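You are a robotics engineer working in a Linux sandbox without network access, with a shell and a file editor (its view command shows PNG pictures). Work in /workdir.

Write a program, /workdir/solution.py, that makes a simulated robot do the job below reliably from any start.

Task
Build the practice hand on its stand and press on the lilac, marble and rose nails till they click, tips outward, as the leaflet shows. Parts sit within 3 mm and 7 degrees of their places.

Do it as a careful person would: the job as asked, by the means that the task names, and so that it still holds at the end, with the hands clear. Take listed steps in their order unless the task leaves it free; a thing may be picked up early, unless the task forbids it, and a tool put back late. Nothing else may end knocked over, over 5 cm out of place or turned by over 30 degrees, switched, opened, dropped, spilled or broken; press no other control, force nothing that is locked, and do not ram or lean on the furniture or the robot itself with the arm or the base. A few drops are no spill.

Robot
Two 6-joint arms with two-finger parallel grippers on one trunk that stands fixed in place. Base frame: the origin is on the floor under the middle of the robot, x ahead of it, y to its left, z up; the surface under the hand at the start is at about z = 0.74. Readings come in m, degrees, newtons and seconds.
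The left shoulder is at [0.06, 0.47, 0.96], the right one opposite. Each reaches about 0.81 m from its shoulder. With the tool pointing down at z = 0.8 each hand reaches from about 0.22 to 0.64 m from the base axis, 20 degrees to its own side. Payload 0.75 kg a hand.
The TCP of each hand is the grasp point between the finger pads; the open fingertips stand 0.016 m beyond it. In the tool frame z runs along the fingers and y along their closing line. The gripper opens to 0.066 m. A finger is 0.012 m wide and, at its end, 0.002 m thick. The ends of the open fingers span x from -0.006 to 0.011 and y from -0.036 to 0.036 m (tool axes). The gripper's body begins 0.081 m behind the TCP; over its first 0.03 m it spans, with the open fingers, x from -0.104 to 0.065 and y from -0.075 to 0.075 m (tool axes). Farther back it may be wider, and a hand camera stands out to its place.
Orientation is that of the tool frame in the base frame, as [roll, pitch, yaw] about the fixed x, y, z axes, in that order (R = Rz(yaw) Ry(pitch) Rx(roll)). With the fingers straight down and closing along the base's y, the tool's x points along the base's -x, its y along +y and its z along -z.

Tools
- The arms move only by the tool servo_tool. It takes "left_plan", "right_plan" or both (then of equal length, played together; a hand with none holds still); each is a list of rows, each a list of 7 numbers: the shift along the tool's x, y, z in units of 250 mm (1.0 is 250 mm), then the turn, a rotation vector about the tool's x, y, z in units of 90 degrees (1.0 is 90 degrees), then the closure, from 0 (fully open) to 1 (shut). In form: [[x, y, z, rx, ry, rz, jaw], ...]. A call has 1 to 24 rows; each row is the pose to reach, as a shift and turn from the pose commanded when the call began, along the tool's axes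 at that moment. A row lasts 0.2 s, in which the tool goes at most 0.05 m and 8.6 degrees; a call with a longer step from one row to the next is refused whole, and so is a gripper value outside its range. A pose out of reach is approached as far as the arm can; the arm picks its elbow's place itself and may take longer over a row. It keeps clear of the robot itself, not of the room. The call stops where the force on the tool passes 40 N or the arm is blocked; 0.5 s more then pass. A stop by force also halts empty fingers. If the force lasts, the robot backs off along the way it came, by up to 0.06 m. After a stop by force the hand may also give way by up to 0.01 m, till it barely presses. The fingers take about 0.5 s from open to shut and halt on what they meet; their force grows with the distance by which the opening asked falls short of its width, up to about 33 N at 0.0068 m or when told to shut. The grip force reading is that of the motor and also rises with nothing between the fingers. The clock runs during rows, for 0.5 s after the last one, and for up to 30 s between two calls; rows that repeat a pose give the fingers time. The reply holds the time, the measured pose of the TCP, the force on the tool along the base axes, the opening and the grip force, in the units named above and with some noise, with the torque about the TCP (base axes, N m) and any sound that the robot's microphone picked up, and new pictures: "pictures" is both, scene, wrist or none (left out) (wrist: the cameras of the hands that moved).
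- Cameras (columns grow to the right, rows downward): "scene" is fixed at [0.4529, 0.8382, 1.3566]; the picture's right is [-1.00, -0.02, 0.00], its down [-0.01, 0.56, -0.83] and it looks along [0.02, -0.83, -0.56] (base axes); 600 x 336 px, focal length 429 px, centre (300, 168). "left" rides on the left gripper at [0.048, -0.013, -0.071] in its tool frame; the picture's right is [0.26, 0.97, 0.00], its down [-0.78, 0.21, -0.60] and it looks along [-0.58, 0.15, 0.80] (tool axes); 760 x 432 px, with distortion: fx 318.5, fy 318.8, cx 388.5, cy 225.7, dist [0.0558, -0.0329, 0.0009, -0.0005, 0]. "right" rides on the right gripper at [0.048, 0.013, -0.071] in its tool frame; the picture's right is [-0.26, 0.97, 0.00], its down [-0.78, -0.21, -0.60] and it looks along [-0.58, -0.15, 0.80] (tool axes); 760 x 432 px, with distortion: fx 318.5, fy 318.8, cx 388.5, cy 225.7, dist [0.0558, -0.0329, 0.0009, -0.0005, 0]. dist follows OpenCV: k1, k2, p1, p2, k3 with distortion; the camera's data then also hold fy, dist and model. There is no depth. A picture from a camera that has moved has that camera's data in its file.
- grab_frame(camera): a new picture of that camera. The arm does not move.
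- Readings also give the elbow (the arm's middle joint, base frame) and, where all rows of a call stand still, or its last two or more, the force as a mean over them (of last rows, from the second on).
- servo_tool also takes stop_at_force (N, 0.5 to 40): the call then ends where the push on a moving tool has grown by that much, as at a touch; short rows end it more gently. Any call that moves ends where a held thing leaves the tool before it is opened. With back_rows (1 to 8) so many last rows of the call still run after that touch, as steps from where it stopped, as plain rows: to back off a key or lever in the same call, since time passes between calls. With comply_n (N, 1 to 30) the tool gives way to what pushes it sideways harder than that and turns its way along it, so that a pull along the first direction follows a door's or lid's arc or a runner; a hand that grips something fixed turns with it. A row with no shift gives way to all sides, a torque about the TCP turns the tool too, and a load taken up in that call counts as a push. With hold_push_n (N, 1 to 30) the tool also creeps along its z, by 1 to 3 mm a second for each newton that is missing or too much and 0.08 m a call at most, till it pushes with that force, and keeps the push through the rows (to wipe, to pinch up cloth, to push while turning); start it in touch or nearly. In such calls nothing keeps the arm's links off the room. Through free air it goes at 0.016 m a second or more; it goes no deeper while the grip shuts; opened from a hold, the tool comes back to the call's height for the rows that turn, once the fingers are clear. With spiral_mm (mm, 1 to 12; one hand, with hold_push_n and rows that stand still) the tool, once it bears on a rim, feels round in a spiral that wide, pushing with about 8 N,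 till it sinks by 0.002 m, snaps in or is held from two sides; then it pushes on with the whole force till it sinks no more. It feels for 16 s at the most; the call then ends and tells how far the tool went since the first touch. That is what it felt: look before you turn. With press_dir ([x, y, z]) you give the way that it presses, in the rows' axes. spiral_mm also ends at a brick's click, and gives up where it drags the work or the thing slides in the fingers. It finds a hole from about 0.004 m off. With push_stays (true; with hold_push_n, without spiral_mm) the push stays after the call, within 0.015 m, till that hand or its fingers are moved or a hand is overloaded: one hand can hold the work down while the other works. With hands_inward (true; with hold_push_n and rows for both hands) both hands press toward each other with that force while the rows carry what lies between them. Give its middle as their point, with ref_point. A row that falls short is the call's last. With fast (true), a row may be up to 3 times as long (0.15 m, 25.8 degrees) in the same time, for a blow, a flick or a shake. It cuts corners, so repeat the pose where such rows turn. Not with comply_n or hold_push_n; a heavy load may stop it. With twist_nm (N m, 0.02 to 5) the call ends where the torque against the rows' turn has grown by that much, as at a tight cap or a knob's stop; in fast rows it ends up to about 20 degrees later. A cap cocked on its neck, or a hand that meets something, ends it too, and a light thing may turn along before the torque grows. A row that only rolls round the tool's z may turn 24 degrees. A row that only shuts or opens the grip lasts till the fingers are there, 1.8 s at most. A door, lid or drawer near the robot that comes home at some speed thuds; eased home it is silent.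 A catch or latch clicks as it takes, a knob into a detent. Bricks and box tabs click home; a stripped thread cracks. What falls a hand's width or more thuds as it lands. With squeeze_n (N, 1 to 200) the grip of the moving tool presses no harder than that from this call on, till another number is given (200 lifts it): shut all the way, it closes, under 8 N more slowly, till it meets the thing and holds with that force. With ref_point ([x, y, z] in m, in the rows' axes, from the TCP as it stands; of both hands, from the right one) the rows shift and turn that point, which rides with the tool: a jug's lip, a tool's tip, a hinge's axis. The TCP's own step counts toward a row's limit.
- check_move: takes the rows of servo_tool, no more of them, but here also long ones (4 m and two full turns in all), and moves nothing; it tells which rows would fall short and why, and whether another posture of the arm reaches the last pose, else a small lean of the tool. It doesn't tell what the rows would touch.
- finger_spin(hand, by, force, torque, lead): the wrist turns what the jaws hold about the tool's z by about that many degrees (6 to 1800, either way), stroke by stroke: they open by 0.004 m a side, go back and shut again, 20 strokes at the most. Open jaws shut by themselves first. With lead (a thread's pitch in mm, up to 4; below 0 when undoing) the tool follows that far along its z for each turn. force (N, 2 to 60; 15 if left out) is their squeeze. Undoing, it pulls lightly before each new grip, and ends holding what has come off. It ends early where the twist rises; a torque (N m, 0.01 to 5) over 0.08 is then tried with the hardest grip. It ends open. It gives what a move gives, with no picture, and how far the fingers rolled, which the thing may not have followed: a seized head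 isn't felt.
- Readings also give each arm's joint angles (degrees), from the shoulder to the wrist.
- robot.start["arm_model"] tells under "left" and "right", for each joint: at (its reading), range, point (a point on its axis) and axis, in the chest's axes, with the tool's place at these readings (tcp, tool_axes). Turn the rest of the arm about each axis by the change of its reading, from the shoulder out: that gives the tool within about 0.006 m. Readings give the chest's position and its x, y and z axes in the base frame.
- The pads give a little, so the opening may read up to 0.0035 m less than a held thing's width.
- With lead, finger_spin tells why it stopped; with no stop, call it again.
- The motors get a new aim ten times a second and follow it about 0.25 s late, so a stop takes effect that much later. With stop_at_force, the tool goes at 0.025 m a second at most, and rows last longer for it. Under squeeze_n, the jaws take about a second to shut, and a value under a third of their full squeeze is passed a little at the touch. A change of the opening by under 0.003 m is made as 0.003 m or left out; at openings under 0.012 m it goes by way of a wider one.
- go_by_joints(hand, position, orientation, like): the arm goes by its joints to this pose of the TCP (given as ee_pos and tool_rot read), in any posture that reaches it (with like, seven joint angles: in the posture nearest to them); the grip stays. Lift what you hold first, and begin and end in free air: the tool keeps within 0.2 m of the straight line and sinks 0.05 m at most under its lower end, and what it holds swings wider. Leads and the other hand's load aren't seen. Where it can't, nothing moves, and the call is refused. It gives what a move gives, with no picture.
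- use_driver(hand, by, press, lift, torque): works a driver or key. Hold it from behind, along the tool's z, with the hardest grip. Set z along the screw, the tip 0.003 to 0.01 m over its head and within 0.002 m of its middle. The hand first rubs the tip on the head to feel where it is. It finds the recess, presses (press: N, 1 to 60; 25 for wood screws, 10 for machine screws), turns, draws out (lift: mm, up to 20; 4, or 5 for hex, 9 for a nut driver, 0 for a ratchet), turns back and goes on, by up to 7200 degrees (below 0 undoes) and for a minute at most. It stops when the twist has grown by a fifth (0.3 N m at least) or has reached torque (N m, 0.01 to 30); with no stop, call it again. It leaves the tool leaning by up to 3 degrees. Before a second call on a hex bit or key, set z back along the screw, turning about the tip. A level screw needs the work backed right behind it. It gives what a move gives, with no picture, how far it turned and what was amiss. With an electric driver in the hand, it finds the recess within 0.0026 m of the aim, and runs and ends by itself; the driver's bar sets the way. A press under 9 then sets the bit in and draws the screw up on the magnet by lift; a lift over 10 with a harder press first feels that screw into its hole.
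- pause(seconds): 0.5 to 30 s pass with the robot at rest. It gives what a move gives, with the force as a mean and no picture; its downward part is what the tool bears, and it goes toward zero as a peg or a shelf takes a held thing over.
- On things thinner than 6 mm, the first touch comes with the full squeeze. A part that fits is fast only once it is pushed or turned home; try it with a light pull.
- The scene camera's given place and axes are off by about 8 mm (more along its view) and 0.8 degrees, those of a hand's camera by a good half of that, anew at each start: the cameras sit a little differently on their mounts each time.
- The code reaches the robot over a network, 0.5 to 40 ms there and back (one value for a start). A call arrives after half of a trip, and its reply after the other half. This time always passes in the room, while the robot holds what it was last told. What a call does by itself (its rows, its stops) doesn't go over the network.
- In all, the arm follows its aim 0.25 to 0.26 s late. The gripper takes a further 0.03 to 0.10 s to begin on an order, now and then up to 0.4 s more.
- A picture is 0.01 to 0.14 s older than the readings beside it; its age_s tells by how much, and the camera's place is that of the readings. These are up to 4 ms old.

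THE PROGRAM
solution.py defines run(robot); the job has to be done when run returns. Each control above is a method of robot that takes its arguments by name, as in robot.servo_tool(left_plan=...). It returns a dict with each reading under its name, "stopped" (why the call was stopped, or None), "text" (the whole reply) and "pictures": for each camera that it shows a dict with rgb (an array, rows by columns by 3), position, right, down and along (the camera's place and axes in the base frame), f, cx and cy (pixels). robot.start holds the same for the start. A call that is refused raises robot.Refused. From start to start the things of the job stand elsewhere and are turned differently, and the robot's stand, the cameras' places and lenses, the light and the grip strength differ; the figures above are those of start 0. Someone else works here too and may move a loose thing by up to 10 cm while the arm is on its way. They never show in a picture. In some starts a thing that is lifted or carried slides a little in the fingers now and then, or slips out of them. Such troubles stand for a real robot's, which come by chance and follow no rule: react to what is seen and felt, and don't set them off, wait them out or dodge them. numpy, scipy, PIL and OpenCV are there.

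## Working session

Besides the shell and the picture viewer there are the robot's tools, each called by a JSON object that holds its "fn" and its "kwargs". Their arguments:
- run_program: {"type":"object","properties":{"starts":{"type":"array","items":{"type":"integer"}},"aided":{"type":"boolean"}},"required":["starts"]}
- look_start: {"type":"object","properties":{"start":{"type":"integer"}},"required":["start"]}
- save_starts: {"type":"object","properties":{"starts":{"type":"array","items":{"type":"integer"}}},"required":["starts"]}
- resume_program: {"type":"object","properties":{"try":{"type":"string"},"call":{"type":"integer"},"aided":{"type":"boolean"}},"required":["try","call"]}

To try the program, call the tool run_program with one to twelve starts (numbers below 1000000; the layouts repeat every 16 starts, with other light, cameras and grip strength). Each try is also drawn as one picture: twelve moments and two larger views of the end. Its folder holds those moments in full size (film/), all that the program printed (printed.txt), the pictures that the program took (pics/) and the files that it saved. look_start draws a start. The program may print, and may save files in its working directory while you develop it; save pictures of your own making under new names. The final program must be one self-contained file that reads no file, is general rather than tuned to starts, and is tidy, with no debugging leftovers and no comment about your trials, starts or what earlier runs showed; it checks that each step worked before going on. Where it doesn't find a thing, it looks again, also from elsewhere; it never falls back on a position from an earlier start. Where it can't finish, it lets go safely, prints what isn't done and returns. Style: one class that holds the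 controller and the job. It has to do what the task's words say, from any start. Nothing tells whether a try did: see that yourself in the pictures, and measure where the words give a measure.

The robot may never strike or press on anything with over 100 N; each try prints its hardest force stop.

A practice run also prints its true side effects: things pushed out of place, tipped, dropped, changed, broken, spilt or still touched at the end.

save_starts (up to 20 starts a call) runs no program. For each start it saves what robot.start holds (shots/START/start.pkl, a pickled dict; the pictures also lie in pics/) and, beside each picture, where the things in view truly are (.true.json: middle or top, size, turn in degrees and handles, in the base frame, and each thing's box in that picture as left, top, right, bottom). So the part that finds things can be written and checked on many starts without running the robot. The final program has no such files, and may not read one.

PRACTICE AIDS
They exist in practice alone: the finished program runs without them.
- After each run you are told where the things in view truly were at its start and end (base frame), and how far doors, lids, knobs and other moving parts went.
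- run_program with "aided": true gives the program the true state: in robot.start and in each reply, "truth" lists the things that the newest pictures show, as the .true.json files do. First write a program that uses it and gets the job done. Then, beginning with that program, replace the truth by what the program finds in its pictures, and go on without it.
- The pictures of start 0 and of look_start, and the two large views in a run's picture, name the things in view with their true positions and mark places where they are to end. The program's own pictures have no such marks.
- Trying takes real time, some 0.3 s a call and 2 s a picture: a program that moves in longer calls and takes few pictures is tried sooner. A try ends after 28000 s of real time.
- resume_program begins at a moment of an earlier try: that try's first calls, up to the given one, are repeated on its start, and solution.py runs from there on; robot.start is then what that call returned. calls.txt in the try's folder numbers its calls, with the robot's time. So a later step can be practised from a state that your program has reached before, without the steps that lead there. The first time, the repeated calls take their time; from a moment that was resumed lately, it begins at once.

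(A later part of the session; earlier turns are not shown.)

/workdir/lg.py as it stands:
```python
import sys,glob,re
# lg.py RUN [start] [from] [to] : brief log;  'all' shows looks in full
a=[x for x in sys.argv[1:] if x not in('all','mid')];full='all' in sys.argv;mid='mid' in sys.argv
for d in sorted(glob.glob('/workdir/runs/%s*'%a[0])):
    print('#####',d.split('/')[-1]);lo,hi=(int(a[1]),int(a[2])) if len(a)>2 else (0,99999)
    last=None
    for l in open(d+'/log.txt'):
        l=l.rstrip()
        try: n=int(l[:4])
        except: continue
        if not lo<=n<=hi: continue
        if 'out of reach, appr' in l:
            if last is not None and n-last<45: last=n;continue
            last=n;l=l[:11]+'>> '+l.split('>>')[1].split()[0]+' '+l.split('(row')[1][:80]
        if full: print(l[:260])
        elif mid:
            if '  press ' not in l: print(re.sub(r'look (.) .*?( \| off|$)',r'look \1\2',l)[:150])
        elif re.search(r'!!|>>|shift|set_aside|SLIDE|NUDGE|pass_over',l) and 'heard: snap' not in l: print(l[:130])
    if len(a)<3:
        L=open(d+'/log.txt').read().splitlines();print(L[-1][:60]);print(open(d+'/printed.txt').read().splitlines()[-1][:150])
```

{"fn": "run_program", "kwargs": {"starts": [48,49,50,51,52,53,55,56,57,58,59,60], "aided": true}}

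```text
start 48: the program ran to its end; ended at 763 s after 340 calls; force stops 0; side effects: none; picture: runs/041_start48/film.png
truly, at the start (base frame, m): hand stand middle [0.452, 0.057, 0.759], turned -85.0 degrees; purple cradle bar middle [0.325, 0.247, 0.756], turned 74.0 degrees; practice palm middle [0.491, 0.302, 0.758], turned -57.0 degrees; long practice finger middle [0.432, -0.09, 0.754], turned -90.0 degrees; practice thumb middle [0.446, -0.13, 0.755], turned -90.0 degrees; medium practice finger middle [0.437, -0.17, 0.754], turned -90.0 degrees; short practice finger middle [0.445, -0.21, 0.754], turned -90.0 degrees; medium practice finger middle [0.402, -0.284, 0.748], turned 91.0 degrees; marble nail middle [0.322, -0.09, 0.76], turned -90.0 degrees; lilac nail middle [0.322, -0.13, 0.76], turned -90.0 degrees; rose nail middle [0.322, -0.17, 0.76], turned -90.0 degrees; marble nail middle [0.322, -0.21, 0.76], turned -90.0 degrees; lilac nail middle [0.322, -0.25, 0.76], turned -90.0 degrees; finger board middle [0.395, -0.17, 0.749], turned -90.0 degrees; palm board middle [0.416, 0.277, 0.743], turned -89.0 degrees
truly, at the end (base frame, m): hand stand middle [0.449, 0.06, 0.759], turned -80.0 degrees; purple cradle bar middle [0.383, 0.058, 0.76], turned -80.0 degrees; practice palm middle [0.441, 0.275, 0.758], turned 88.0 degrees; long practice finger middle [0.432, -0.09, 0.754], turned -90.0 degrees; practice thumb middle [0.446, -0.13, 0.755], turned -90.0 degrees; medium practice finger middle [0.437, -0.17, 0.754], turned -90.0 degrees; short practice finger middle [0.445, -0.21, 0.754], turned -90.0 degrees; medium practice finger middle [0.402, -0.284, 0.748], turned 91.0 degrees; lilac nail middle [0.322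, -0.13, 0.76], turned -90.0 degrees; rose nail middle [0.322, -0.17, 0.76], turned -90.0 degrees; marble nail middle [0.322, -0.21, 0.76], turned -90.0 degrees; lilac nail middle [0.322, -0.25, 0.76], turned -90.0 degrees; palm board middle [0.416, 0.277, 0.743], turned -89.0 degrees; finger board middle [0.395, -0.17, 0.749], turned -90.0 degrees
palm: the palm is not where it was
palm: the palm is not where it was
palm: the palm did not go in
palm: the palm did not go in
palm: the stand is not where it was
palm: the stand is not where it was
palm: the stand is not where it was
palm: the stand is not where it was
palm: the stand is not where it was
palm: the stand is not where it was
the palm could not be put in place
Not done: palm, middle finger, index finger, ring finger, little finger, thumb, middle nail, ring nail, index nail, little nail, thumb nail

start 49: the program ran to its end; ended at 1405 s after 695 calls; force stops 0; side effects: none; picture: runs/041_start49/film.png
truly, at the start (base frame, m): hand stand middle [0.483, 0.049, 0.759], turned -92.0 degrees; purple cradle bar middle [0.336, 0.3, 0.755], turned -45.0 degrees; practice palm middle [0.515, 0.258, 0.758], turned -154.0 degrees; long practice finger middle [0.585, -0.119, 0.748], turned 170.0 degrees; practice thumb middle [0.496, -0.13, 0.755], turned -90.0 degrees; medium practice finger middle [0.487, -0.17, 0.754], turned -90.0 degrees; short practice finger middle [0.495, -0.21, 0.754], turned -90.0 degrees; medium practice finger middle [0.47, -0.302, 0.748], turned 121.0 degrees; marble nail middle [0.372, -0.09, 0.76], turned -90.0 degrees; lilac nail middle [0.372, -0.13, 0.76], turned -90.0 degrees; rose nail middle [0.372, -0.17, 0.76], turned -90.0 degrees; marble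 nail middle [0.372, -0.21, 0.76], turned -90.0 degrees; lilac nail middle [0.372, -0.25, 0.76], turned -90.0 degrees; finger board middle [0.445, -0.17, 0.749], turned -90.0 degrees
truly, at the end (base frame, m): hand stand middle [0.483, 0.049, 0.759], turned -92.0 degrees; purple cradle bar middle [0.418, 0.061, 0.76], turned -92.0 degrees; practice palm middle [0.511, 0.052, 0.776], turned -91.0 degrees; long practice finger middle [0.413, 0.046, 0.775], turned -85.0 degrees; practice thumb middle [0.48, -0.003, 0.775], turned -39.0 degrees; medium practice finger middle [0.424, 0.019, 0.775], turned -72.0 degrees; short practice finger middle [0.434, 0.098, 0.775], turned -113.0 degrees; medium practice finger middle [0.419, 0.075, 0.775], turned -99.0 degrees; marble nail middle [0.366, 0.042, 0.78], turned -85.0 degrees; lilac nail middle [0.384, 0.007, 0.78], turned -72.0 degrees; rose nail middle [0.459, -0.028, 0.78], turned -39.0 degrees; marble nail middle [0.377, 0.081, 0.78], turned -99.0 degrees; lilac nail middle [0.402, 0.111, 0.781], turned -109.0 degrees; palm board middle [0.46, 0.275, 0.743], turned -90.0 degrees; finger board middle [0.445, -0.17, 0.749], turned -90.0 degrees
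The hand is built and all five nails have clicked.

start 50: the program ran to its end; ended at 1574 s after 764 calls; force stops 0; side effects: none; picture: runs/041_start50/film.png
truly, at the start (base frame, m): hand stand middle [0.55, 0.071, 0.759], turned -92.0 degrees; purple cradle bar middle [0.384, 0.28, 0.753], turned -105.0 degrees; practice palm middle [0.539, 0.276, 0.758], turned 76.0 degrees; long practice finger middle [0.517, -0.045, 0.748], turned 148.0 degrees; practice thumb middle [0.546, -0.13, 0.755], turned -90.0 degrees; medium practice finger middle [0.537, -0.17, 0.754], turned -90.0 degrees; short practice finger middle [0.652, -0.221, 0.748], turned 4.0 degrees; medium practice finger middle [0.524, -0.209, 0.754], turned -77.0 degrees; marble nail middle [0.422, -0.09, 0.76], turned -90.0 degrees; lilac nail middle [0.422, -0.13, 0.76], turned -90.0 degrees; rose nail middle [0.422, -0.17, 0.76], turned -90.0 degrees; marble nail middle [0.422, -0.21, 0.76], turned -90.0 degrees; lilac nail middle [0.422, -0.25, 0.76], turned -90.0 degrees; finger board middle [0.495, -0.17, 0.749], turned -90.0 degrees; palm board middle [0.52, 0.303, 0.743], turned -108.0 degrees
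truly, at the end (base frame, m): hand stand middle [0.509, 0.086, 0.759], turned -92.0 degrees; purple cradle bar middle [0.443, 0.099, 0.76], turned -92.0 degrees; practice palm middle [0.536, 0.09, 0.776], turned -91.0 degrees; long practice finger middle [0.439, 0.082, 0.775], turned -84.0 degrees; practice thumb middle [0.505, 0.035, 0.775], turned -41.0 degrees; medium practice finger middle [0.45, 0.056, 0.775], turned -71.0 degrees; short practice finger middle [0.459, 0.135, 0.775], turned -111.0 degrees; medium practice finger middle [0.444, 0.111, 0.775], turned -97.0 degrees; marble nail middle [0.392, 0.077, 0.78], turned -85.0 degrees; lilac nail middle [0.41, 0.042, 0.78], turned -68.0 degrees; rose nail middle [0.483, 0.01, 0.78], turned -42.0 degrees; marble nail middle [0.402, 0.116, 0.78], turned -97.0 degrees; lilac nail middle [0.427, 0.148, 0.781], turned -112.0 degrees; palm board middle [0.52, 0.303, 0.743], turned -108.0 degrees; finger board middle [0.495, -0.17, 0.749], turned -90.0 degrees
middle finger: the long finger is not where it was
middle finger: the middle finger did not go in
little finger: the short finger is not where it was
The hand is built and all five nails have clicked.

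start 51: the program ran to its end; ended at 1394 s after 672 calls; force stops 0; side effects: none; picture: runs/041_start51/film.png
truly, at the start (base frame, m): hand stand middle [0.476, 0.068, 0.759], turned -87.0 degrees; purple cradle bar middle [0.286, 0.204, 0.754], turned 105.0 degrees; practice palm middle [0.493, 0.277, 0.758], turned -16.0 degrees; long practice finger middle [0.432, -0.09, 0.754], turned -90.0 degrees; practice thumb middle [0.446, -0.13, 0.755], turned -90.0 degrees; medium practice finger middle [0.437, -0.17, 0.754], turned -90.0 degrees; short practice finger middle [0.449, -0.211, 0.754], turned 77.0 degrees; medium practice finger middle [0.433, -0.299, 0.749], turned -53.0 degrees; marble nail middle [0.322, -0.09, 0.76], turned -90.0 degrees; lilac nail middle [0.322, -0.13, 0.76], turned -90.0 degrees; rose nail middle [0.322, -0.17, 0.76], turned -90.0 degrees; marble nail middle [0.322, -0.21, 0.76], turned -90.0 degrees; lilac nail middle [0.322, -0.25, 0.76], turned -90.0 degrees; finger board middle [0.395, -0.17, 0.749], turned -90.0 degrees; palm board middle [0.41, 0.275, 0.743], turned -90.0 degrees
truly, at the end (base frame, m): hand stand middle [0.477, 0.068, 0.759], turned -87.0 degrees; purple cradle bar middle [0.41, 0.075, 0.76], turned -87.0 degrees; practice palm middle [0.503, 0.075, 0.776], turned -87.0 degrees; long practice finger middle [0.407, 0.06, 0.775], turned -80.0 degrees; practice thumb middle [0.477, 0.016, 0.775], turned -35.0 degrees; medium practice finger middle [0.41, 0.088, 0.775], turned -92.0 degrees; short practice finger middle [0.423, 0.114, 0.775], turned -107.0 degrees; medium practice finger middle [0.42, 0.034, 0.775], turned -67.0 degrees; marble nail middle [0.361, 0.052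, 0.78], turned -81.0 degrees; lilac nail middle [0.381, 0.018, 0.78], turned -67.0 degrees; rose nail middle [0.458, -0.011, 0.78], turned -35.0 degrees; marble nail middle [0.368, 0.089, 0.78], turned -93.0 degrees; lilac nail middle [0.391, 0.124, 0.781], turned -108.0 degrees; palm board middle [0.41, 0.275, 0.743], turned -90.0 degrees; finger board middle [0.395, -0.17, 0.749], turned -90.0 degrees
cradle bar: the cradle bar slipped out
index finger: the medium finger is not where it was
The hand is built and all five nails have clicked.

start 52: the program ran to its end; ended at 563 s after 201 calls; force stops 0; side effects: none; picture: runs/041_start52/film.png
truly, at the start (base frame, m): hand stand middle [0.533, 0.052, 0.759], turned -87.0 degrees; purple cradle bar middle [0.383, 0.266, 0.754], turned 125.0 degrees; practice palm middle [0.591, 0.284, 0.758], turned 144.0 degrees; long practice finger middle [0.501, -0.07, 0.754], turned -90.0 degrees; practice thumb middle [0.546, -0.13, 0.755], turned -90.0 degrees; medium practice finger middle [0.627, -0.169, 0.749], turned 83.0 degrees; short practice finger middle [0.545, -0.21, 0.754], turned -90.0 degrees; medium practice finger middle [0.54, -0.302, 0.748], turned -118.0 degrees; marble nail middle [0.422, -0.09, 0.76], turned -90.0 degrees; lilac nail middle [0.422, -0.13, 0.76], turned -90.0 degrees; rose nail middle [0.422, -0.17, 0.76], turned -90.0 degrees; marble nail middle [0.422, -0.21, 0.76], turned -90.0 degrees; lilac nail middle [0.422, -0.25, 0.76], turned -90.0 degrees; finger board middle [0.495, -0.17, 0.749], turned -90.0 degrees; palm board middle [0.511, 0.281, 0.743], turned -87.0 degrees
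truly, at the end (base frame, m): hand stand middle [0.533, 0.052, 0.759], turned -87.0 degrees; purple cradle bar middle [0.383, 0.085, 0.75], turned 90.0 degrees; practice palm middle [0.591, 0.284, 0.758], turned 144.0 degrees; long practice finger middle [0.501, -0.07, 0.754], turned -90.0 degrees; practice thumb middle [0.546, -0.13, 0.755], turned -90.0 degrees; medium practice finger middle [0.627, -0.169, 0.749], turned 83.0 degrees; short practice finger middle [0.545, -0.21, 0.754], turned -90.0 degrees; medium practice finger middle [0.54, -0.302, 0.748], turned -118.0 degrees; marble nail middle [0.422, -0.09, 0.76], turned -90.0 degrees; lilac nail middle [0.422, -0.13, 0.76], turned -90.0 degrees; rose nail middle [0.422, -0.17, 0.76], turned -90.0 degrees; marble nail middle [0.422, -0.21, 0.76], turned -90.0 degrees; lilac nail middle [0.422, -0.25, 0.76], turned -90.0 degrees; palm board middle [0.511, 0.281, 0.743], turned -87.0 degrees; finger board middle [0.495, -0.17, 0.749], turned -90.0 degrees
cradle bar: the stand is not where it was
cradle bar: the stand is not where it was
cradle bar: the stand is not where it was
cradle bar: the stand is not where it was
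cradle bar: the stand is not where it was
cradle bar: the stand is not where it was
cradle bar: the stand is not where it was
cradle bar: the stand is not where it was
cradle bar: the stand is not where it was
cradle bar: the stand is not where it was
the cradle bar could not be put in place
Not done: cradle bar, palm, middle finger, index finger, ring finger, little finger, thumb, middle nail, ring nail, index nail, little nail, thumb nail

start 53: the program ran to its end; ended at 1485 s after 673 calls; force stops 0; side effects: none; picture: runs/041_start53/film.png
truly, at the start (base frame, m): hand stand middle [0.472, 0.053, 0.759], turned -84.0 degrees; purple cradle bar middle [0.317, 0.277, 0.756], turned -96.0 degrees; practice palm middle [0.453, 0.287, 0.758], turned 58.0 degrees; long practice finger middle [0.398, -0.089, 0.754], turned -88.0 degrees; practice thumb middle [0.532, -0.146, 0.749], turned 133.0 degrees; medium practice finger middle [0.437, -0.17, 0.754], turned -90.0 degrees; short practice finger middle [0.445, -0.21, 0.754], turned -90.0 degrees; medium practice finger middle [0.396, -0.266, 0.754], turned -113.0 degrees; marble nail middle [0.322, -0.09, 0.76], turned -90.0 degrees; lilac nail middle [0.322, -0.13, 0.76], turned -90.0 degrees; rose nail middle [0.322, -0.17, 0.76], turned -90.0 degrees; marble nail middle [0.322, -0.21, 0.76], turned -90.0 degrees; finger board middle [0.395, -0.17, 0.749], turned -90.0 degrees; palm board middle [0.394, 0.268, 0.743], turned -96.0 degrees; leaflet middle [0.748, 0.085, 0.873], turned -105.0 degrees
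truly, at the end (base frame, m): hand stand middle [0.472, 0.054, 0.759], turned -85.0 degrees; purple cradle bar middle [0.405, 0.058, 0.76], turned -85.0 degrees; practice palm middle [0.466, 0.199, 0.761], turned -36.0 degrees; long practice finger middle [0.363, 0.042, 0.748], turned -86.0 degrees; practice thumb middle [0.494, 0.137, 0.76], turned 13.0 degrees; medium practice finger middle [0.391, 0.13, 0.759], turned -43.0 degrees; short practice finger middle [0.333, 0.127, 0.748], turned -41.0 degrees; medium practice finger middle [0.442, 0.099, 0.759], turned -16.0 degrees; marble nail middle [0.354, 0.119, 0.746], turned -99.0 degrees; lilac nail middle [0.322, -0.13, 0.76], turned -90.0 degrees; rose nail middle [0.322, -0.17, 0.76], turned -90.0 degrees; marble nail middle [0.36, -0.005, 0.747], turned -87.0 degrees; lilac nail middle [0.322, -0.25, 0.76], turned -90.0 degrees; palm board middle [0.394, 0.269, 0.743], turned -96.0 degrees; finger board middle [0.395, -0.17, 0.749], turned -90.0 degrees
middle nail: the middle nail does not sit in its place
ring nail: the jaws did not close on the marble nail as they should
ring nail: the marble nail is not in the jaws as it was
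ring nail: the ring nail did not click
ring nail: the jaws did not close on the marble nail as they should
ring nail: the ring finger is not where it was
ring nail: the ring finger is not where it was
ring nail: the marble nail slipped out
ring nail: the marble nail is not where it was
ring nail: the jaws did not close on the marble nail as they should
ring nail: the marble nail is not where it was
the ring nail could not be put in place
Not done: ring nail, index nail, little nail, thumb nail

start 55: the program ran to its end; ended at 1402 s after 685 calls; force stops 0; side effects: none; picture: runs/041_start55/film.png
truly, at the start (base frame, m): hand stand middle [0.456, 0.076, 0.759], turned -84.0 degrees; purple cradle bar middle [0.347, 0.28, 0.756], turned -87.0 degrees; practice palm middle [0.491, 0.284, 0.758], turned -37.0 degrees; long practice finger middle [0.364, -0.12, 0.754], turned 173.0 degrees; practice thumb middle [0.499, -0.067, 0.754], turned 107.0 degrees; medium practice finger middle [0.437, -0.17, 0.754], turned -90.0 degrees; short practice finger middle [0.445, -0.21, 0.754], turned -90.0 degrees; medium practice finger middle [0.434, -0.31, 0.75], turned -162.0 degrees; marble nail middle [0.322, -0.09, 0.76], turned -90.0 degrees; lilac nail middle [0.322, -0.13, 0.76], turned -90.0 degrees; rose nail middle [0.322, -0.17, 0.76], turned -90.0 degrees; marble nail middle [0.322, -0.21, 0.76], turned -90.0 degrees; lilac nail middle [0.322, -0.25, 0.76], turned -90.0 degrees; finger board middle [0.395, -0.17, 0.749], turned -90.0 degrees; palm board middle [0.425, 0.283, 0.743], turned -87.0 degrees
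truly, at the end (base frame, m): hand stand middle [0.456, 0.076, 0.759], turned -84.0 degrees; purple cradle bar middle [0.39, 0.08, 0.76], turned -84.0 degrees; practice palm middle [0.482, 0.084, 0.776], turned -84.0 degrees; long practice finger middle [0.386, 0.065, 0.775], turned -78.0 degrees; practice thumb middle [0.458, 0.024, 0.775], turned -32.0 degrees; medium practice finger middle [0.389, 0.094, 0.775], turned -92.0 degrees; short practice finger middle [0.4, 0.119, 0.775], turned -104.0 degrees; medium practice finger middle [0.399, 0.039, 0.775], turned -64.0 degrees; marble nail middle [0.34, 0.056, 0.78], turned -80.0 degrees; lilac nail middle [0.361, 0.021, 0.78], turned -65.0 degrees; rose nail middle [0.441, -0.004, 0.78], turned -32.0 degrees; marble nail middle [0.347, 0.096, 0.78], turned -92.0 degrees; lilac nail middle [0.367, 0.127, 0.781], turned -107.0 degrees; palm board middle [0.425, 0.283, 0.743], turned -87.0 degrees; finger board middle [0.395, -0.17, 0.749], turned -90.0 degrees
The hand is built and all five nails have clicked.

start 56: the program ran to its end; ended at 1472 s after 742 calls; force stops 0; side effects: none; picture: runs/041_start56/film.png
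truly, at the start (base frame, m): hand stand middle [0.479, 0.049, 0.759], turned -87.0 degrees; purple cradle bar middle [0.317, 0.262, 0.756], turned 88.0 degrees; practice palm middle [0.465, 0.234, 0.758], turned 90.0 degrees; long practice finger middle [0.535, -0.165, 0.748], turned -146.0 degrees; practice thumb middle [0.446, -0.13, 0.755], turned -90.0 degrees; medium practice finger middle [0.437, -0.17, 0.754], turned -90.0 degrees; short practice finger middle [0.445, -0.21, 0.754], turned -90.0 degrees; medium practice finger middle [0.411, -0.292, 0.752], turned 49.0 degrees; marble nail middle [0.322, -0.09, 0.76], turned -90.0 degrees; lilac nail middle [0.322, -0.13, 0.76], turned -90.0 degrees; rose nail middle [0.322, -0.17, 0.76], turned -90.0 degrees; marble nail middle [0.322, -0.21, 0.76], turned -90.0 degrees; lilac nail middle [0.322, -0.25, 0.76], turned -90.0 degrees; finger board middle [0.395, -0.17, 0.749], turned -90.0 degrees; palm board middle [0.428, 0.248, 0.743], turned -89.0 degrees
truly, at the end (base frame, m): hand stand middle [0.48, 0.051, 0.759], turned -87.0 degrees; purple cradle bar middle [0.414, 0.057, 0.76], turned -87.0 degrees; practice palm middle [0.507, 0.057, 0.776], turned -87.0 degrees; long practice finger middle [0.411, 0.043, 0.775], turned -80.0 degrees; practice thumb middle [0.48, -0.001, 0.775], turned -35.0 degrees; medium practice finger middle [0.414, 0.072, 0.775], turned -94.0 degrees; short practice finger middle [0.425, 0.097, 0.775], turned -106.0 degrees; medium practice finger middle [0.423, 0.017, 0.775], turned -68.0 degrees; marble nail middle [0.364, 0.035, 0.78], turned -82.0 degrees; lilac nail middle [0.384, 0.001, 0.78], turned -67.0 degrees; rose nail middle [0.462, -0.028, 0.78], turned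 -34.0 degrees; marble nail middle [0.372, 0.075, 0.78], turned -96.0 degrees; lilac nail middle [0.393, 0.106, 0.781], turned -109.0 degrees; palm board middle [0.428, 0.248, 0.743], turned -89.0 degrees; finger board middle [0.395, -0.17, 0.749], turned -90.0 degrees
little nail: the little nail does not sit in its place
The hand is built and all five nails have clicked.

start 57: the program ran to its end; ended at 1218 s after 544 calls; force stops 0; side effects: none; picture: runs/041_start57/film.png
truly, at the start (base frame, m): hand stand middle [0.499, 0.011, 0.759], turned -82.0 degrees; purple cradle bar middle [0.334, 0.222, 0.756], turned -131.0 degrees; practice palm middle [0.502, 0.222, 0.758], turned 3.0 degrees; long practice finger middle [0.482, -0.14, 0.754], turned -90.0 degrees; practice thumb middle [0.496, -0.18, 0.755], turned -90.0 degrees; medium practice finger middle [0.58, -0.246, 0.748], turned 31.0 degrees; short practice finger middle [0.495, -0.26, 0.754], turned -90.0 degrees; medium practice finger middle [0.487, -0.3, 0.754], turned -90.0 degrees; marble nail middle [0.372, -0.14, 0.76], turned -90.0 degrees; lilac nail middle [0.372, -0.18, 0.76], turned -90.0 degrees; rose nail middle [0.372, -0.22, 0.76], turned -90.0 degrees; marble nail middle [0.372, -0.26, 0.76], turned -90.0 degrees; lilac nail middle [0.372, -0.3, 0.76], turned -90.0 degrees; palm board middle [0.425, 0.225, 0.743], turned -97.0 degrees; finger board middle [0.445, -0.22, 0.749], turned -90.0 degrees
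truly, at the end (base frame, m): hand stand middle [0.454, 0.035, 0.759], turned -82.0 degrees; purple cradle bar middle [0.388, 0.036, 0.76], turned -82.0 degrees; practice palm middle [0.481, 0.043, 0.776], turned -82.0 degrees; long practice finger middle [0.385, 0.022, 0.775], turned -77.0 degrees; practice thumb middle [0.458, -0.016, 0.775], turned -31.0 degrees; medium practice finger middle [0.386, 0.051, 0.775], turned -90.0 degrees; short practice finger middle [0.397, 0.077, 0.775], turned -104.0 degrees; medium practice finger middle [0.4, -0.003, 0.775], turned -63.0 degrees; lilac nail middle [0.371, -0.18, 0.76], turned -90.0 degrees; rose nail middle [0.371, -0.22, 0.76], turned -90.0 degrees; marble nail middle [0.337, 0.012, 0.785], turned -82.0 degrees; lilac nail middle [0.371, -0.3, 0.76], turned -90.0 degrees; palm board middle [0.424, 0.227, 0.743], turned -96.0 degrees; finger board middle [0.445, -0.22, 0.749], turned -90.0 degrees
palm: the palm did not go in
middle nail: the middle nail does not sit in its place
no marble nail is to be seen
Not done: ring nail, index nail, little nail, thumb nail

start 58: the program ran to its end; ended at 1444 s after 637 calls; force stops 0; side effects: none; picture: runs/041_start58/film.png
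truly, at the start (base frame, m): hand stand middle [0.443, 0.072, 0.759], turned -90.0 degrees; purple cradle bar middle [0.283, 0.195, 0.754], turned 81.0 degrees; practice palm middle [0.467, 0.245, 0.758], turned 2.0 degrees; long practice finger middle [0.409, -0.076, 0.754], turned -110.0 degrees; practice thumb middle [0.446, -0.13, 0.755], turned -90.0 degrees; medium practice finger middle [0.44, -0.172, 0.754], turned 93.0 degrees; short practice finger middle [0.445, -0.21, 0.754], turned -90.0 degrees; medium practice finger middle [0.437, -0.25, 0.754], turned -90.0 degrees; marble nail middle [0.322, -0.09, 0.76], turned -90.0 degrees; lilac nail middle [0.322, -0.13, 0.76], turned -90.0 degrees; rose nail middle [0.322, -0.17, 0.76], turned -90.0 degrees; marble nail middle [0.322, -0.21, 0.76], turned -90.0 degrees; lilac nail middle [0.322, -0.25, 0.76], turned -90.0 degrees; finger board middle [0.395, -0.17, 0.749], turned -90.0 degrees; palm board middle [0.41, 0.275, 0.743], turned -90.0 degrees; leaflet middle [0.741, 0.113, 0.873], turned -98.0 degrees
truly, at the end (base frame, m): hand stand middle [0.443, 0.072, 0.759], turned -90.0 degrees; purple cradle bar middle [0.377, 0.082, 0.76], turned -90.0 degrees; practice palm middle [0.5, -0.006, 0.767], turned -145.0 degrees; long practice finger middle [0.432, 0.07, 0.781], turned -137.0 degrees; practice thumb middle [0.406, 0.02, 0.759], turned -61.0 degrees; medium practice finger middle [0.332, 0.032, 0.759], turned -77.0 degrees; short practice finger middle [0.49, 0.083, 0.784], turned -165.0 degrees; medium practice finger middle [0.461, 0.078, 0.788], turned -150.0 degrees; marble nail middle [0.399, 0.103, 0.791], turned -137.0 degrees; lilac nail middle [0.322, -0.13, 0.76], turned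 -90.0 degrees; rose nail middle [0.322, -0.17, 0.76], turned -90.0 degrees; marble nail middle [0.352, 0.146, 0.752], turned -106.0 degrees; lilac nail middle [0.322, -0.25, 0.76], turned -90.0 degrees; palm board middle [0.41, 0.275, 0.743], turned -90.0 degrees; finger board middle [0.395, -0.17, 0.749], turned -90.0 degrees
palm: the palm slipped out
palm: the palm is not where it was
ring nail: the ring nail does not sit in its place
ring nail: the marble nail slipped out
ring nail: the ring nail does not sit in its place
ring nail: the ring nail does not sit in its place
no marble nail is to be seen
Not done: ring nail, index nail, little nail, thumb nail

start 59: the program ran to its end; ended at 1736 s after 686 calls; force stops 0; side effects: none; picture: runs/041_start59/film.png
truly, at the start (base frame, m): hand stand middle [0.519, 0.012, 0.759], turned -95.0 degrees; purple cradle bar middle [0.327, 0.221, 0.756], turned 72.0 degrees; practice palm middle [0.487, 0.257, 0.758], turned 125.0 degrees; long practice finger middle [0.583, -0.231, 0.748], turned -30.0 degrees; practice thumb middle [0.473, -0.125, 0.755], turned -72.0 degrees; medium practice finger middle [0.487, -0.22, 0.754], turned -90.0 degrees; short practice finger middle [0.495, -0.26, 0.754], turned -90.0 degrees; medium practice finger middle [0.461, -0.34, 0.751], turned -125.0 degrees; marble nail middle [0.372, -0.14, 0.76], turned -90.0 degrees; lilac nail middle [0.372, -0.18, 0.76], turned -90.0 degrees; rose nail middle [0.372, -0.22, 0.76], turned -90.0 degrees; marble nail middle [0.372, -0.26, 0.76], turned -90.0 degrees; lilac nail middle [0.372, -0.3, 0.76], turned -90.0 degrees; finger board middle [0.445, -0.22, 0.749], turned -90.0 degrees; palm board middle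 [0.413, 0.238, 0.743], turned -81.0 degrees; leaflet middle [0.768, 0.011, 0.873], turned -97.0 degrees
truly, at the end (base frame, m): hand stand middle [0.463, 0.04, 0.759], turned -95.0 degrees; purple cradle bar middle [0.399, 0.055, 0.76], turned -95.0 degrees; practice palm middle [0.491, 0.042, 0.776], turned -95.0 degrees; long practice finger middle [0.393, 0.04, 0.775], turned -86.0 degrees; practice thumb middle [0.456, -0.011, 0.775], turned -43.0 degrees; medium practice finger middle [0.402, 0.014, 0.775], turned -74.0 degrees; short practice finger middle [0.417, 0.093, 0.775], turned -115.0 degrees; medium practice finger middle [0.401, 0.07, 0.775], turned -102.0 degrees; marble nail middle [0.357, 0.065, 0.748], turned 58.0 degrees; lilac nail middle [0.371, -0.18, 0.76], turned -90.0 degrees; rose nail middle [0.371, -0.22, 0.76], turned -90.0 degrees; marble nail middle [0.346, 0.037, 0.78], turned -86.0 degrees; lilac nail middle [0.371, -0.3, 0.76], turned -90.0 degrees; palm board middle [0.413, 0.238, 0.743], turned -81.0 degrees; finger board middle [0.445, -0.22, 0.749], turned -90.0 degrees
palm: the palm did not go in
middle nail: the middle nail does not sit in its place
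ring nail: the marble nail is not where it was
ring nail: the marble nail is not where it was
ring nail: the marble nail is not where it was
ring nail: the marble nail is not where it was
ring nail: the marble nail is not where it was
ring nail: the marble nail is not where it was
ring nail: the marble nail is not where it was
ring nail: the marble nail is not where it was
ring nail: the marble nail is not where it was
ring nail: the marble nail is not where it was
the ring nail could not be put in place
Not done: ring nail, index nail, little nail, thumb nail

start 60: the program ran to its end; ended at 2269 s after 916 calls; force stops 2, the hardest at 41 N; side effects: none; picture: runs/041_start60/film.png
truly, at the start (base frame, m): hand stand middle [0.522, 0.018, 0.759], turned 86.0 degrees; purple cradle bar middle [0.352, 0.161, 0.756], turned 8.0 degrees; practice palm middle [0.508, 0.237, 0.758], turned -86.0 degrees; long practice finger middle [0.411, -0.179, 0.754], turned -1.0 degrees; practice thumb middle [0.541, -0.145, 0.755], turned -123.0 degrees; medium practice finger middle [0.487, -0.22, 0.754], turned -90.0 degrees; short practice finger middle [0.495, -0.26, 0.754], turned -90.0 degrees; medium practice finger middle [0.442, -0.357, 0.748], turned 71.0 degrees; marble nail middle [0.372, -0.14, 0.76], turned -90.0 degrees; lilac nail middle [0.372, -0.18, 0.76], turned -90.0 degrees; rose nail middle [0.372, -0.22, 0.76], turned -90.0 degrees; marble nail middle [0.372, -0.26, 0.76], turned -90.0 degrees; lilac nail middle [0.372, -0.3, 0.76], turned -90.0 degrees; palm board middle [0.441, 0.219, 0.743], turned -87.0 degrees; finger board middle [0.445, -0.22, 0.749], turned -90.0 degrees
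truly, at the end (base frame, m): hand stand middle [0.382, -0.008, 0.759], turned 87.0 degrees; purple cradle bar middle [0.447, -0.021, 0.76], turned 87.0 degrees; practice palm middle [0.354, -0.011, 0.776], turned 87.0 degrees; long practice finger middle [0.452, -0.007, 0.775], turned 94.0 degrees; practice thumb middle [0.387, 0.045, 0.775], turned 140.0 degrees; medium practice finger middle [0.445, -0.036, 0.775], turned 79.0 degrees; short practice finger middle [0.431, -0.059, 0.775], turned 67.0 degrees; medium practice finger middle [0.442, 0.02, 0.775], turned 106.0 degrees; marble nail middle [0.486, -0.044, 0.78], turned 80.0 degrees; lilac nail middle [0.462, -0.072, 0.781], turned 67.0 degrees; rose nail middle [0.409, 0.069, 0.78], turned 139.0 degrees; marble nail middle [0.498, -0.004, 0.78], turned 91.0 degrees; lilac nail middle [0.482, 0.032, 0.78], turned 110.0 degrees; palm board middle [0.441, 0.219, 0.743], turned -87.0 degrees; finger board middle [0.445, -0.22, 0.749], turned -90.0 degrees
middle nail: the right hand was stopped
middle nail: the middle nail cannot be pressed as the stand is placed
middle nail: the middle nail cannot be pressed as the stand is placed
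middle nail: the middle nail cannot be pressed as the stand is placed
middle nail: the middle nail did not click
middle nail: the middle nail cannot be pressed as the stand is placed
middle nail: the middle nail did not click
middle nail: the middle nail did not click
middle nail: the middle nail did not click
index nail: the left hand was stopped
The hand is built and all five nails have clicked.
```

```bash
cd /workdir && python3 lg.py 041_start52 0 80 all | head -70
```

```text
##### 041_start52
  29  183s edge 0.323 stand -41,-18,0|-3|t0/0  cradle 3,-9,-9|-1|t3/5  palm 2,-10,-20|-1|t2/0  long finger LOST  medium -126,97,-6|-174|t5/2  medium -9,4,-19|-1|t5/0  short  -8,2,-17|-0|t3/0  thumb -10,-0,-14|-1|t4/0  marble -6,-1,-7|-1|t0/0  marble -7,3,-11|-
  29  183s shift [0. 0. 0.]
  29  183s == cradle bar failures 0
  29  188s grasp cradle bar left cost 1 lean 6 at [387.8 257.7 734.9]
  31  196s   look l stan:0.28/0.2 crad:0.76/1.0 palm:0.78/0.3
  33  201s   look l crad:0.73/0.9 palm:0.86/0.2
  40  208s   width 23.8 [ 0.1 -0.   0.1  0.  -0.   0. ]
  40  208s present
  42  214s   look l crad:0.79/0.5
  45  226s   look l stan:0.26/0.2 crad:0.76/0.5  | off [ 0.2 -2.4 30.2 -0.5  0.  -0.3]
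  45  226s   !! in present the stand is not where it was
  45  226s recover
  46  229s review
  49  240s   look l stan:0.53/0.6 palm:0.87/0.5 marb:0.88/0.4 crad:0.86/0.5
  49  240s == cradle bar failures 1
  49  240s present
  51  248s   look l stan:0.51/0.6 palm:0.87/0.5 marb:0.88/0.6 lila:0.87/0.6 crad:0.86/0.5
  54  260s   look l stan:0.21/0.2 crad:0.81/0.5  | off [-1.1 -0.2 28.2 -0.3  0.5  0.2]
  54  260s   !! in present the stand is not where it was
  54  260s recover
  55  263s review
  58  273s   look l stan:0.54/0.6 palm:0.87/0.5 marb:0.87/0.5 crad:0.85/0.5
  58  273s == cradle bar failures 2
  58  273s present
  60  284s   look l stan:0.51/0.6 palm:0.88/0.5 marb:0.87/0.8 lila:0.88/0.6 crad:0.86/0.5
  63  299s   look l stan:0.21/0.2 crad:0.80/0.5  | off [-0.2 -2.3 28.4 -0.6  0.3 -0.4]
  63  299s   !! in present the stand is not where it was
  63  299s recover
  64  303s set_aside
  64  305s put_down [373.  243.7 745.9]
  71  330s let_go
  76  339s   look l crad:0.68/0.9 palm:0.87/0.3
  76  339s review
  78  350s   look l stan:0.30/1.2 palm:0.87/0.5 medi:0.60/1.1 shor:0.77/0.9 thum:0.76/1.1
  80  362s   look l palm:0.86/1.0 medi:0.65/0.4 marb:0.80/1.0 marb:0.82/1.0 lila:0.87/1.0 lila:0.81/0.4 rose:0.79/1.0
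```

```bash
cd /workdir && cat src/e_see.py
```

```text
    # ------------------------------------------------------------ knowing where things are
    # One Kalman filter holds the errors of both arms and cameras and the pose of each thing in its parent's frame.

    def forget_play(self, arm, kept):
        """The local part of an arm's error changes as the arm moves."""
        slots = arm.slots[15:21]
        arm.errors[15:21] *= kept
        self.doubt[slots] *= kept
        self.doubt[:, slots] *= kept
        self.doubt[slots, slots] += (1 - kept ** 2) * WOBBLE ** 2

    def trace(self, item):
        """Pose of an arm's tool or of a thing, and how the filter's state twists it."""
        A = np.zeros((6, len(self.doubt)))
        if item is None:
            return np.eye(4), A
        if item is self.left or item is self.right:
            A[:, item.slots] = self.error_basis(*self.chain(item, item.q))
            return self.tool(item), A
        T, A = self.trace(item.parent)
        A = adjoint(inv(item.T)) @ A
        A[:, item.slots] += np.eye(6)
        return T @ item.T, A

    def where(self, thing):
        return self.trace(thing)[0]

    def middle(self, thing):
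        return apply(self.where(thing), thing.kind.body.centre)

    def trace_camera(self, arm):
        T, A = self.trace(arm)
        mount = arm.mount @ from_twist(arm.errors[21:])
        A = adjoint(inv(mount)) @ A
        A[:, arm.slots[21:]] += np.eye(6)
        return T @ mount, A

    def correct(self, A, H, pull, noise):
        """Takes in evidence (information H, pull) about the twists A @ state, which also have their own noise."""
        gain = self.doubt @ A.T @ inv(np.eye(len(H)) + H @ (A @ self.doubt @ A.T + noise))
        step = gain @ pull
        self.doubt -= gain @ H @ A @ self.doubt
        self.doubt = (self.doubt + self.doubt.T) / 2
        for arm in self.arms:
            arm.errors += step[arm.slots]
        for thing in self.known():
            thing.T = thing.T @ from_twist(step[thing.slots])

    def family(self, parent):
        """All things that move with a thing or an arm, or with None all those on the table."""
        children = [thing for thing in self.things if thing.T is not None and thing.parent is parent]
        return [member for child in children for member in (child, *self.family(child))]

    def known(self):
        return self.family(None) + self.family(self.left) + self.family(self.right)

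    def lose(self, thing):
        thing.last = self.middle(thing)
        thing.T = thing.parent = None

    def loosen(self, thing, deviations, frame=None):
        """Allows for the thing having been moved, about its middle or about a frame given in its own."""
        about = adjoint(pose(thing.kind.body.centre) if frame is None else frame)
        self.doubt[np.ix_(thing.slots, thing.slots)] += about * deviations ** 2 @ about.T

    def declare(self, thing, T, deviations, parent=None, frame=None):
        """Starts afresh on where a thing is."""
        thing.T, thing.parent = T, parent
        self.doubt[thing.slots] = self.doubt[:, thing.slots] = 0
        self.loosen(thing, deviations, frame)

    def hand_over(self, thing, parent):
        """From now on the thing moves with this parent."""
        (T, A), (base, B) = self.trace(thing), self.trace(parent)
        thing.T, thing.parent = inv(base) @ T, parent
        change = np.eye(len(self.doubt))
        change[thing.slots] = A - adjoint(inv(thing.T)) @ B
        self.doubt = change @ self.doubt @ change.T

    def rest(self, thing):
        """If a thing seems to lie flat on the table, a board, the stand or a post, takes that as exact."""
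        T, A = self.trace(thing)
        A = (np.kron(np.eye(2), T[:3, :3]) @ A)[2:5]
        noise = np.diag([0.25 * MM, 0.5 * DEG, 0.5 * DEG]) ** 2
        doubt = A @ self.doubt @ A.T + noise
        tilt = np.cross(T[:3, 2], (0, 0, 1))[:2]
        gaps = [np.r_[TABLE + height * MM - T[2, 3], tilt] for height in thing.kind.lies]
        odds = np.array([gap @ solve(doubt, gap) for gap in gaps])
        if T[2, 2] > 0.9 and odds.min() < 9 and np.sum(odds < odds.min() + 6) == 1:
            self.correct(A, inv(noise), solve(noise, gaps[odds.argmin()]), 0)

    # ------------------------------------------------------------ seeing

    def snap(self, arm):
        reply = self.send(arm, [arm.aim], pictures='wrist')
        return self.view_of(arm, reply['pictures'].get(arm.name) or self.robot.grab_frame(camera=arm.name)['pictures'][arm.name])

    def view_of(self, arm, picture):
        arm.tint = arm.tint or camera_tint(picture['rgb'])
        view = develop(picture, arm.tint)
        view.arm, view.q, view.width = arm, arm.q, arm.width
        return view

    def jaws_in(self, camera, shapes, arms):
        return [(shapes[side], inv(camera) @ self.tool(arm) @ shift(y=side * arm.width / 2))
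                for arm in arms for side in (1, -1)]

    def scene(self, camera, things):
        """The jaws and these things in a camera's frame."""
        return self.jaws_in(camera, JAW_COVERS, self.arms) + [(thing.kind.body, inv(camera) @ self.where(thing)) for thing in things]

    def calibrate_camera(self, view):
        """Finds how the camera sits on its hand from the outline of the jaws."""
        arm = view.arm
        camera, camera_A = self.trace_camera(arm)
        tool, tool_A = self.trace(arm)
        jaws = self.jaws_in(camera, JAWS, [arm])
        A = np.vstack([adjoint(inv(T)) @ (adjoint(inv(camera) @ tool) @ tool_A - camera_A) for _, T in jaws])
        noise = np.diag(np.tile(spread(0.05, 0.05), 2) ** 2)
        fit = align(view, jaws, [], A @ self.doubt @ A.T + noise)
        if fit.hits.min() > 0.5:
            self.correct(A, fit.H, fit.pull, noise)

    def match(self, view, things, widely=False):
        """Fits things to a picture, from where they are believed to be."""
        camera, camera_A = self.trace_camera(view.arm)
        traced = [self.trace(thing) for thing in things]
        bodies = [(thing.kind.body, inv(camera) @ T) for thing, (T, _) in zip(things, traced)]
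        A = np.vstack([own - adjoint(inv(T)) @ camera_A for (_, own), (_, T) in zip(traced, bodies)])
        noise = np.diag(np.tile(MODEL_SPREAD, len(things)) ** 2)
        others = [thing for thing in self.known() if not any(thing is one for one in things)]
        fit = align(view, bodies, self.scene(camera, others), A @ self.doubt @ A.T + noise, widely)
        fit.evidence = A, fit.H, fit.pull, noise
        return fit

    def observe(self, view):
        """Refines all that is known by a picture; notes for each thing whether it was there (None: not in view)."""
        camera = self.trace_camera(view.arm)[0]
        scene = self.scene(camera, self.known())
        in_view = []
        for thing, (body, T) in zip(self.known(), scene[4:]):
            thing.seen = None
            if len(outline(view, body, T, scene).J) >= 15:
                in_view.append(thing)
        things = in_view
        while things:
            fit = self.match(view, things)
            if fit.score < 0.7:
                wide = self.match(view, things, True)
                fit = wide if wide.score > fit.score + 0.05 else fit
            for thing, hit, rim in zip(things, fit.hits, fit.rims):
                thing.hit, thing.shown, thing.seen = hit, rim.shown, bool(hit > 0.4)
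                thing.best_hit = max(thing.best_hit, hit * (rim.shown > 0.8))
            if all(thing.seen for thing in things):
                self.correct(*fit.evidence)
                break
            things = [thing for thing in things if thing.seen]
        for thing in in_view:
            if thing.hit < 0.55 and thing.shown > 0.25 and not any(arm.load is thing for arm in self.arms):
                self.follow_nudge(view, thing)
        for thing in in_view:
            if thing.T is not None and thing.parent is None and thing is not self.stand and not self.family(thing):
                if not thing.seen and thing.shown > 0.6 or self.is_double(thing):
                    self.lose(thing)

    def follow_nudge(self, view, thing):
        """Tries whether a thing that fits its picture badly has been pushed a little."""
        before = self.doubt.copy()
        self.loosen(thing, spread((2.5, 2.5, 0.3), (0.3, 0.3, 3)))
        fit = self.match(view, [thing], True)
        if fit.hits[0] > max(thing.hit + 0.12, 0.55):
            self.correct(*fit.evidence)
            thing.hit, thing.seen = fit.hits[0], True
        else:
            self.doubt = before

    def is_double(self, thing):
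        """Whether a thing is believed to lie where a like thing, which fits better, is."""
        middles = apply(self.where(thing), thing.kind.body.middles)
        return any(other is not thing and other.kind.group == thing.kind.group and other.seen and other.hit >= thing.hit
                   and distance_to(other.kind.body, apply(inv(self.where(other)), middles)) < -MM for other in self.known())

    def look(self, arm):
        view = self.snap(arm)
        if arm.load:
            self.follow_load(view)
        self.observe(view)
        self.discover(view)
        return view

    def try_pose(self, view, thing, kind, T, deviations, parent=None, frame=None):
        """How well a picture bears out that a thing is of this kind and at about this pose; changes nothing."""
        kept = thing.kind, thing.T, thing.parent, self.doubt.copy()
        thing.kind = kind
        self.declare(thing, T, deviations, parent, frame)
        fit = self.match(view, [thing, *self.family(thing)])
        rim = fit.rims[0]
        score = np.mean([hit for hit, own in zip(fit.hits, fit.rims) if len(own.J) > 15]) if len(rim.J) > 15 else 0
        if kind is STAND and score and len(fit.rims) == 1:
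            marks = rim.tone == GREY
            found = nearest_edge(*find_edges(view, rim, 4), np.zeros(len(marks)), 2.0)[1][marks]
            score = min(score, 0.2 + found.sum() / max(len(found), 20))
        middle = apply(self.where(thing) @ from_twist(fit.twists[0]), kind.body.centre)
        thing.kind, thing.T, thing.parent, self.doubt = kept
        return Bag(score=score, shown=rim.shown, T=T, fitted=T @ from_twist(fit.twists[0]), kind=kind, middle=middle)

    def follow_load(self, view):
        """Allows for a held thing having slid or swung between the pads."""
        arm, thing = view.arm, view.arm.load
        pads, play = inv(thing.T) @ TIP, spread((3, 0.4, 3), (1, 6, 1))
        self.loosen(thing, play / (6 if thing.kind.group == 'nail' else 3), pads)
        hit = self.match(view, [thing]).hits[0]
        if hit < max(thing.hit - 0.06, 0.45):
            slides = [shift(x=x) @ TIP @ spin('y', swing) @ inv(TIP) for x, swing in product((0, 7, -7), (0, 15, -15))]
            best = max((self.try_pose(view, thing, thing.kind, slide @ thing.T, play, arm, pads) for slide in slides), key=SCORE)
            if best.score > max(hit + 0.08, 0.58):
                self.declare(thing, best.fitted, play / 2, arm, pads)

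    def discover(self, view):
        """Looks in a picture for things that have not been found; like things compete for each place."""
        for group in GROUPS:
            members = [thing for thing in self.things if thing.kind.group == group]
            spare = next((thing for thing in members if thing.T is None), None)
            if spare is None:
                continue
            camera = self.trace_camera(view.arm)[0]
            scene = self.scene(camera, [thing for thing in self.known() if thing is not self.stand])
            trials = []
            for kind in kinds_like(spare.kind):
                for T in candidates(view, camera, scene, kind, len(members) + 1, self.leaflet):
                    variants = [np.eye(4)] + (kind.variants if group != 'finger' else [])
                    trials.append(max((self.try_pose(view, spare, kind, T @ variant, kind.doubt) for variant in variants), key=SCORE))
            taken = [self.middle(thing) for thing in self.known() if thing.kind.group == group]
            for trial in sorted(trials, key=SCORE, reverse=True):
                sight = (trial.middle - camera[:3, 3]) / norm(trial.middle - camera[:3, 3])
                if trial.score > 0.5 and all(norm(np.cross(sight, other - trial.middle)) > 0.014 for other in taken):
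                    taken.append(trial.middle)
                    if trial.shown > (0.9 if len(members) > 1 else 0.4):
                        self.adopt(view, trial)

    def adopt(self, view, trial):
        """Gives a place to a lost thing of the kind seen there, or to one that has fitted its own place worse."""
        loose = [thing for thing in self.things if thing.kind is trial.kind and thing.parent is None]
        thing = min(loose, key=lambda thing: -1 if thing.T is None else thing.best_hit, default=None)
        if thing and (thing.T is None or thing.best_hit < trial.score - 0.06):
            self.declare(thing, trial.T, thing.kind.doubt)
            self.correct(*self.match(view, [thing]).evidence)
            thing.seen, thing.hit, thing.best_hit, thing.shown = True, trial.score, trial.score, trial.shown
            if thing is self.stand and self.leaflet is None:
                self.leaflet = thing.T[:2, 3] + (0.12, 0.03)

    def map_table(self, views):
        """Finds the table's front edge and the boards on it."""
        grid = 0.003
        xs, ys = np.arange(0.14, 0.66, grid), np.arange(-0.42, 0.48, grid)
        floor = np.stack(np.broadcast_arrays(xs[:, None], ys, TABLE + 0.002), -1)
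        votes = 0
        for view in views:
            mount = view.arm.mount @ from_twist(view.arm.errors[21:])
            camera = self.true_chain(view.arm, view.q)[0] @ mount
            jaws = [(JAW_COVERS[side], inv(mount) @ shift(y=side * view.width / 2)) for side in (1, -1)]
            votes = votes + floor_votes(view, camera, jaws + [(body, inv(camera) @ T) for body, T in self.obstacles()], floor)
        ends = votes[0].sum(1) * (xs < 0.42)
        self.table_edge = xs[ends >= 0.6 * ends.max()].max()
        patches = cv2.morphologyEx(np.uint8((votes[1] > 0) & (xs[:, None] > self.table_edge)), cv2.MORPH_OPEN, np.ones((3, 3)))
        for contour in cv2.findContours(patches, cv2.RETR_EXTERNAL, cv2.CHAIN_APPROX_SIMPLE)[0]:
            corners = (cv2.boxPoints(cv2.minAreaRect(contour))[:, ::-1] * grid + (xs[0], ys[0])) / MM
            if cv2.contourArea(contour) * grid ** 2 > 0.005:
                self.boards.append(shape((prism(corners, TABLE / MM, TABLE / MM + 6), BOARD)))
```

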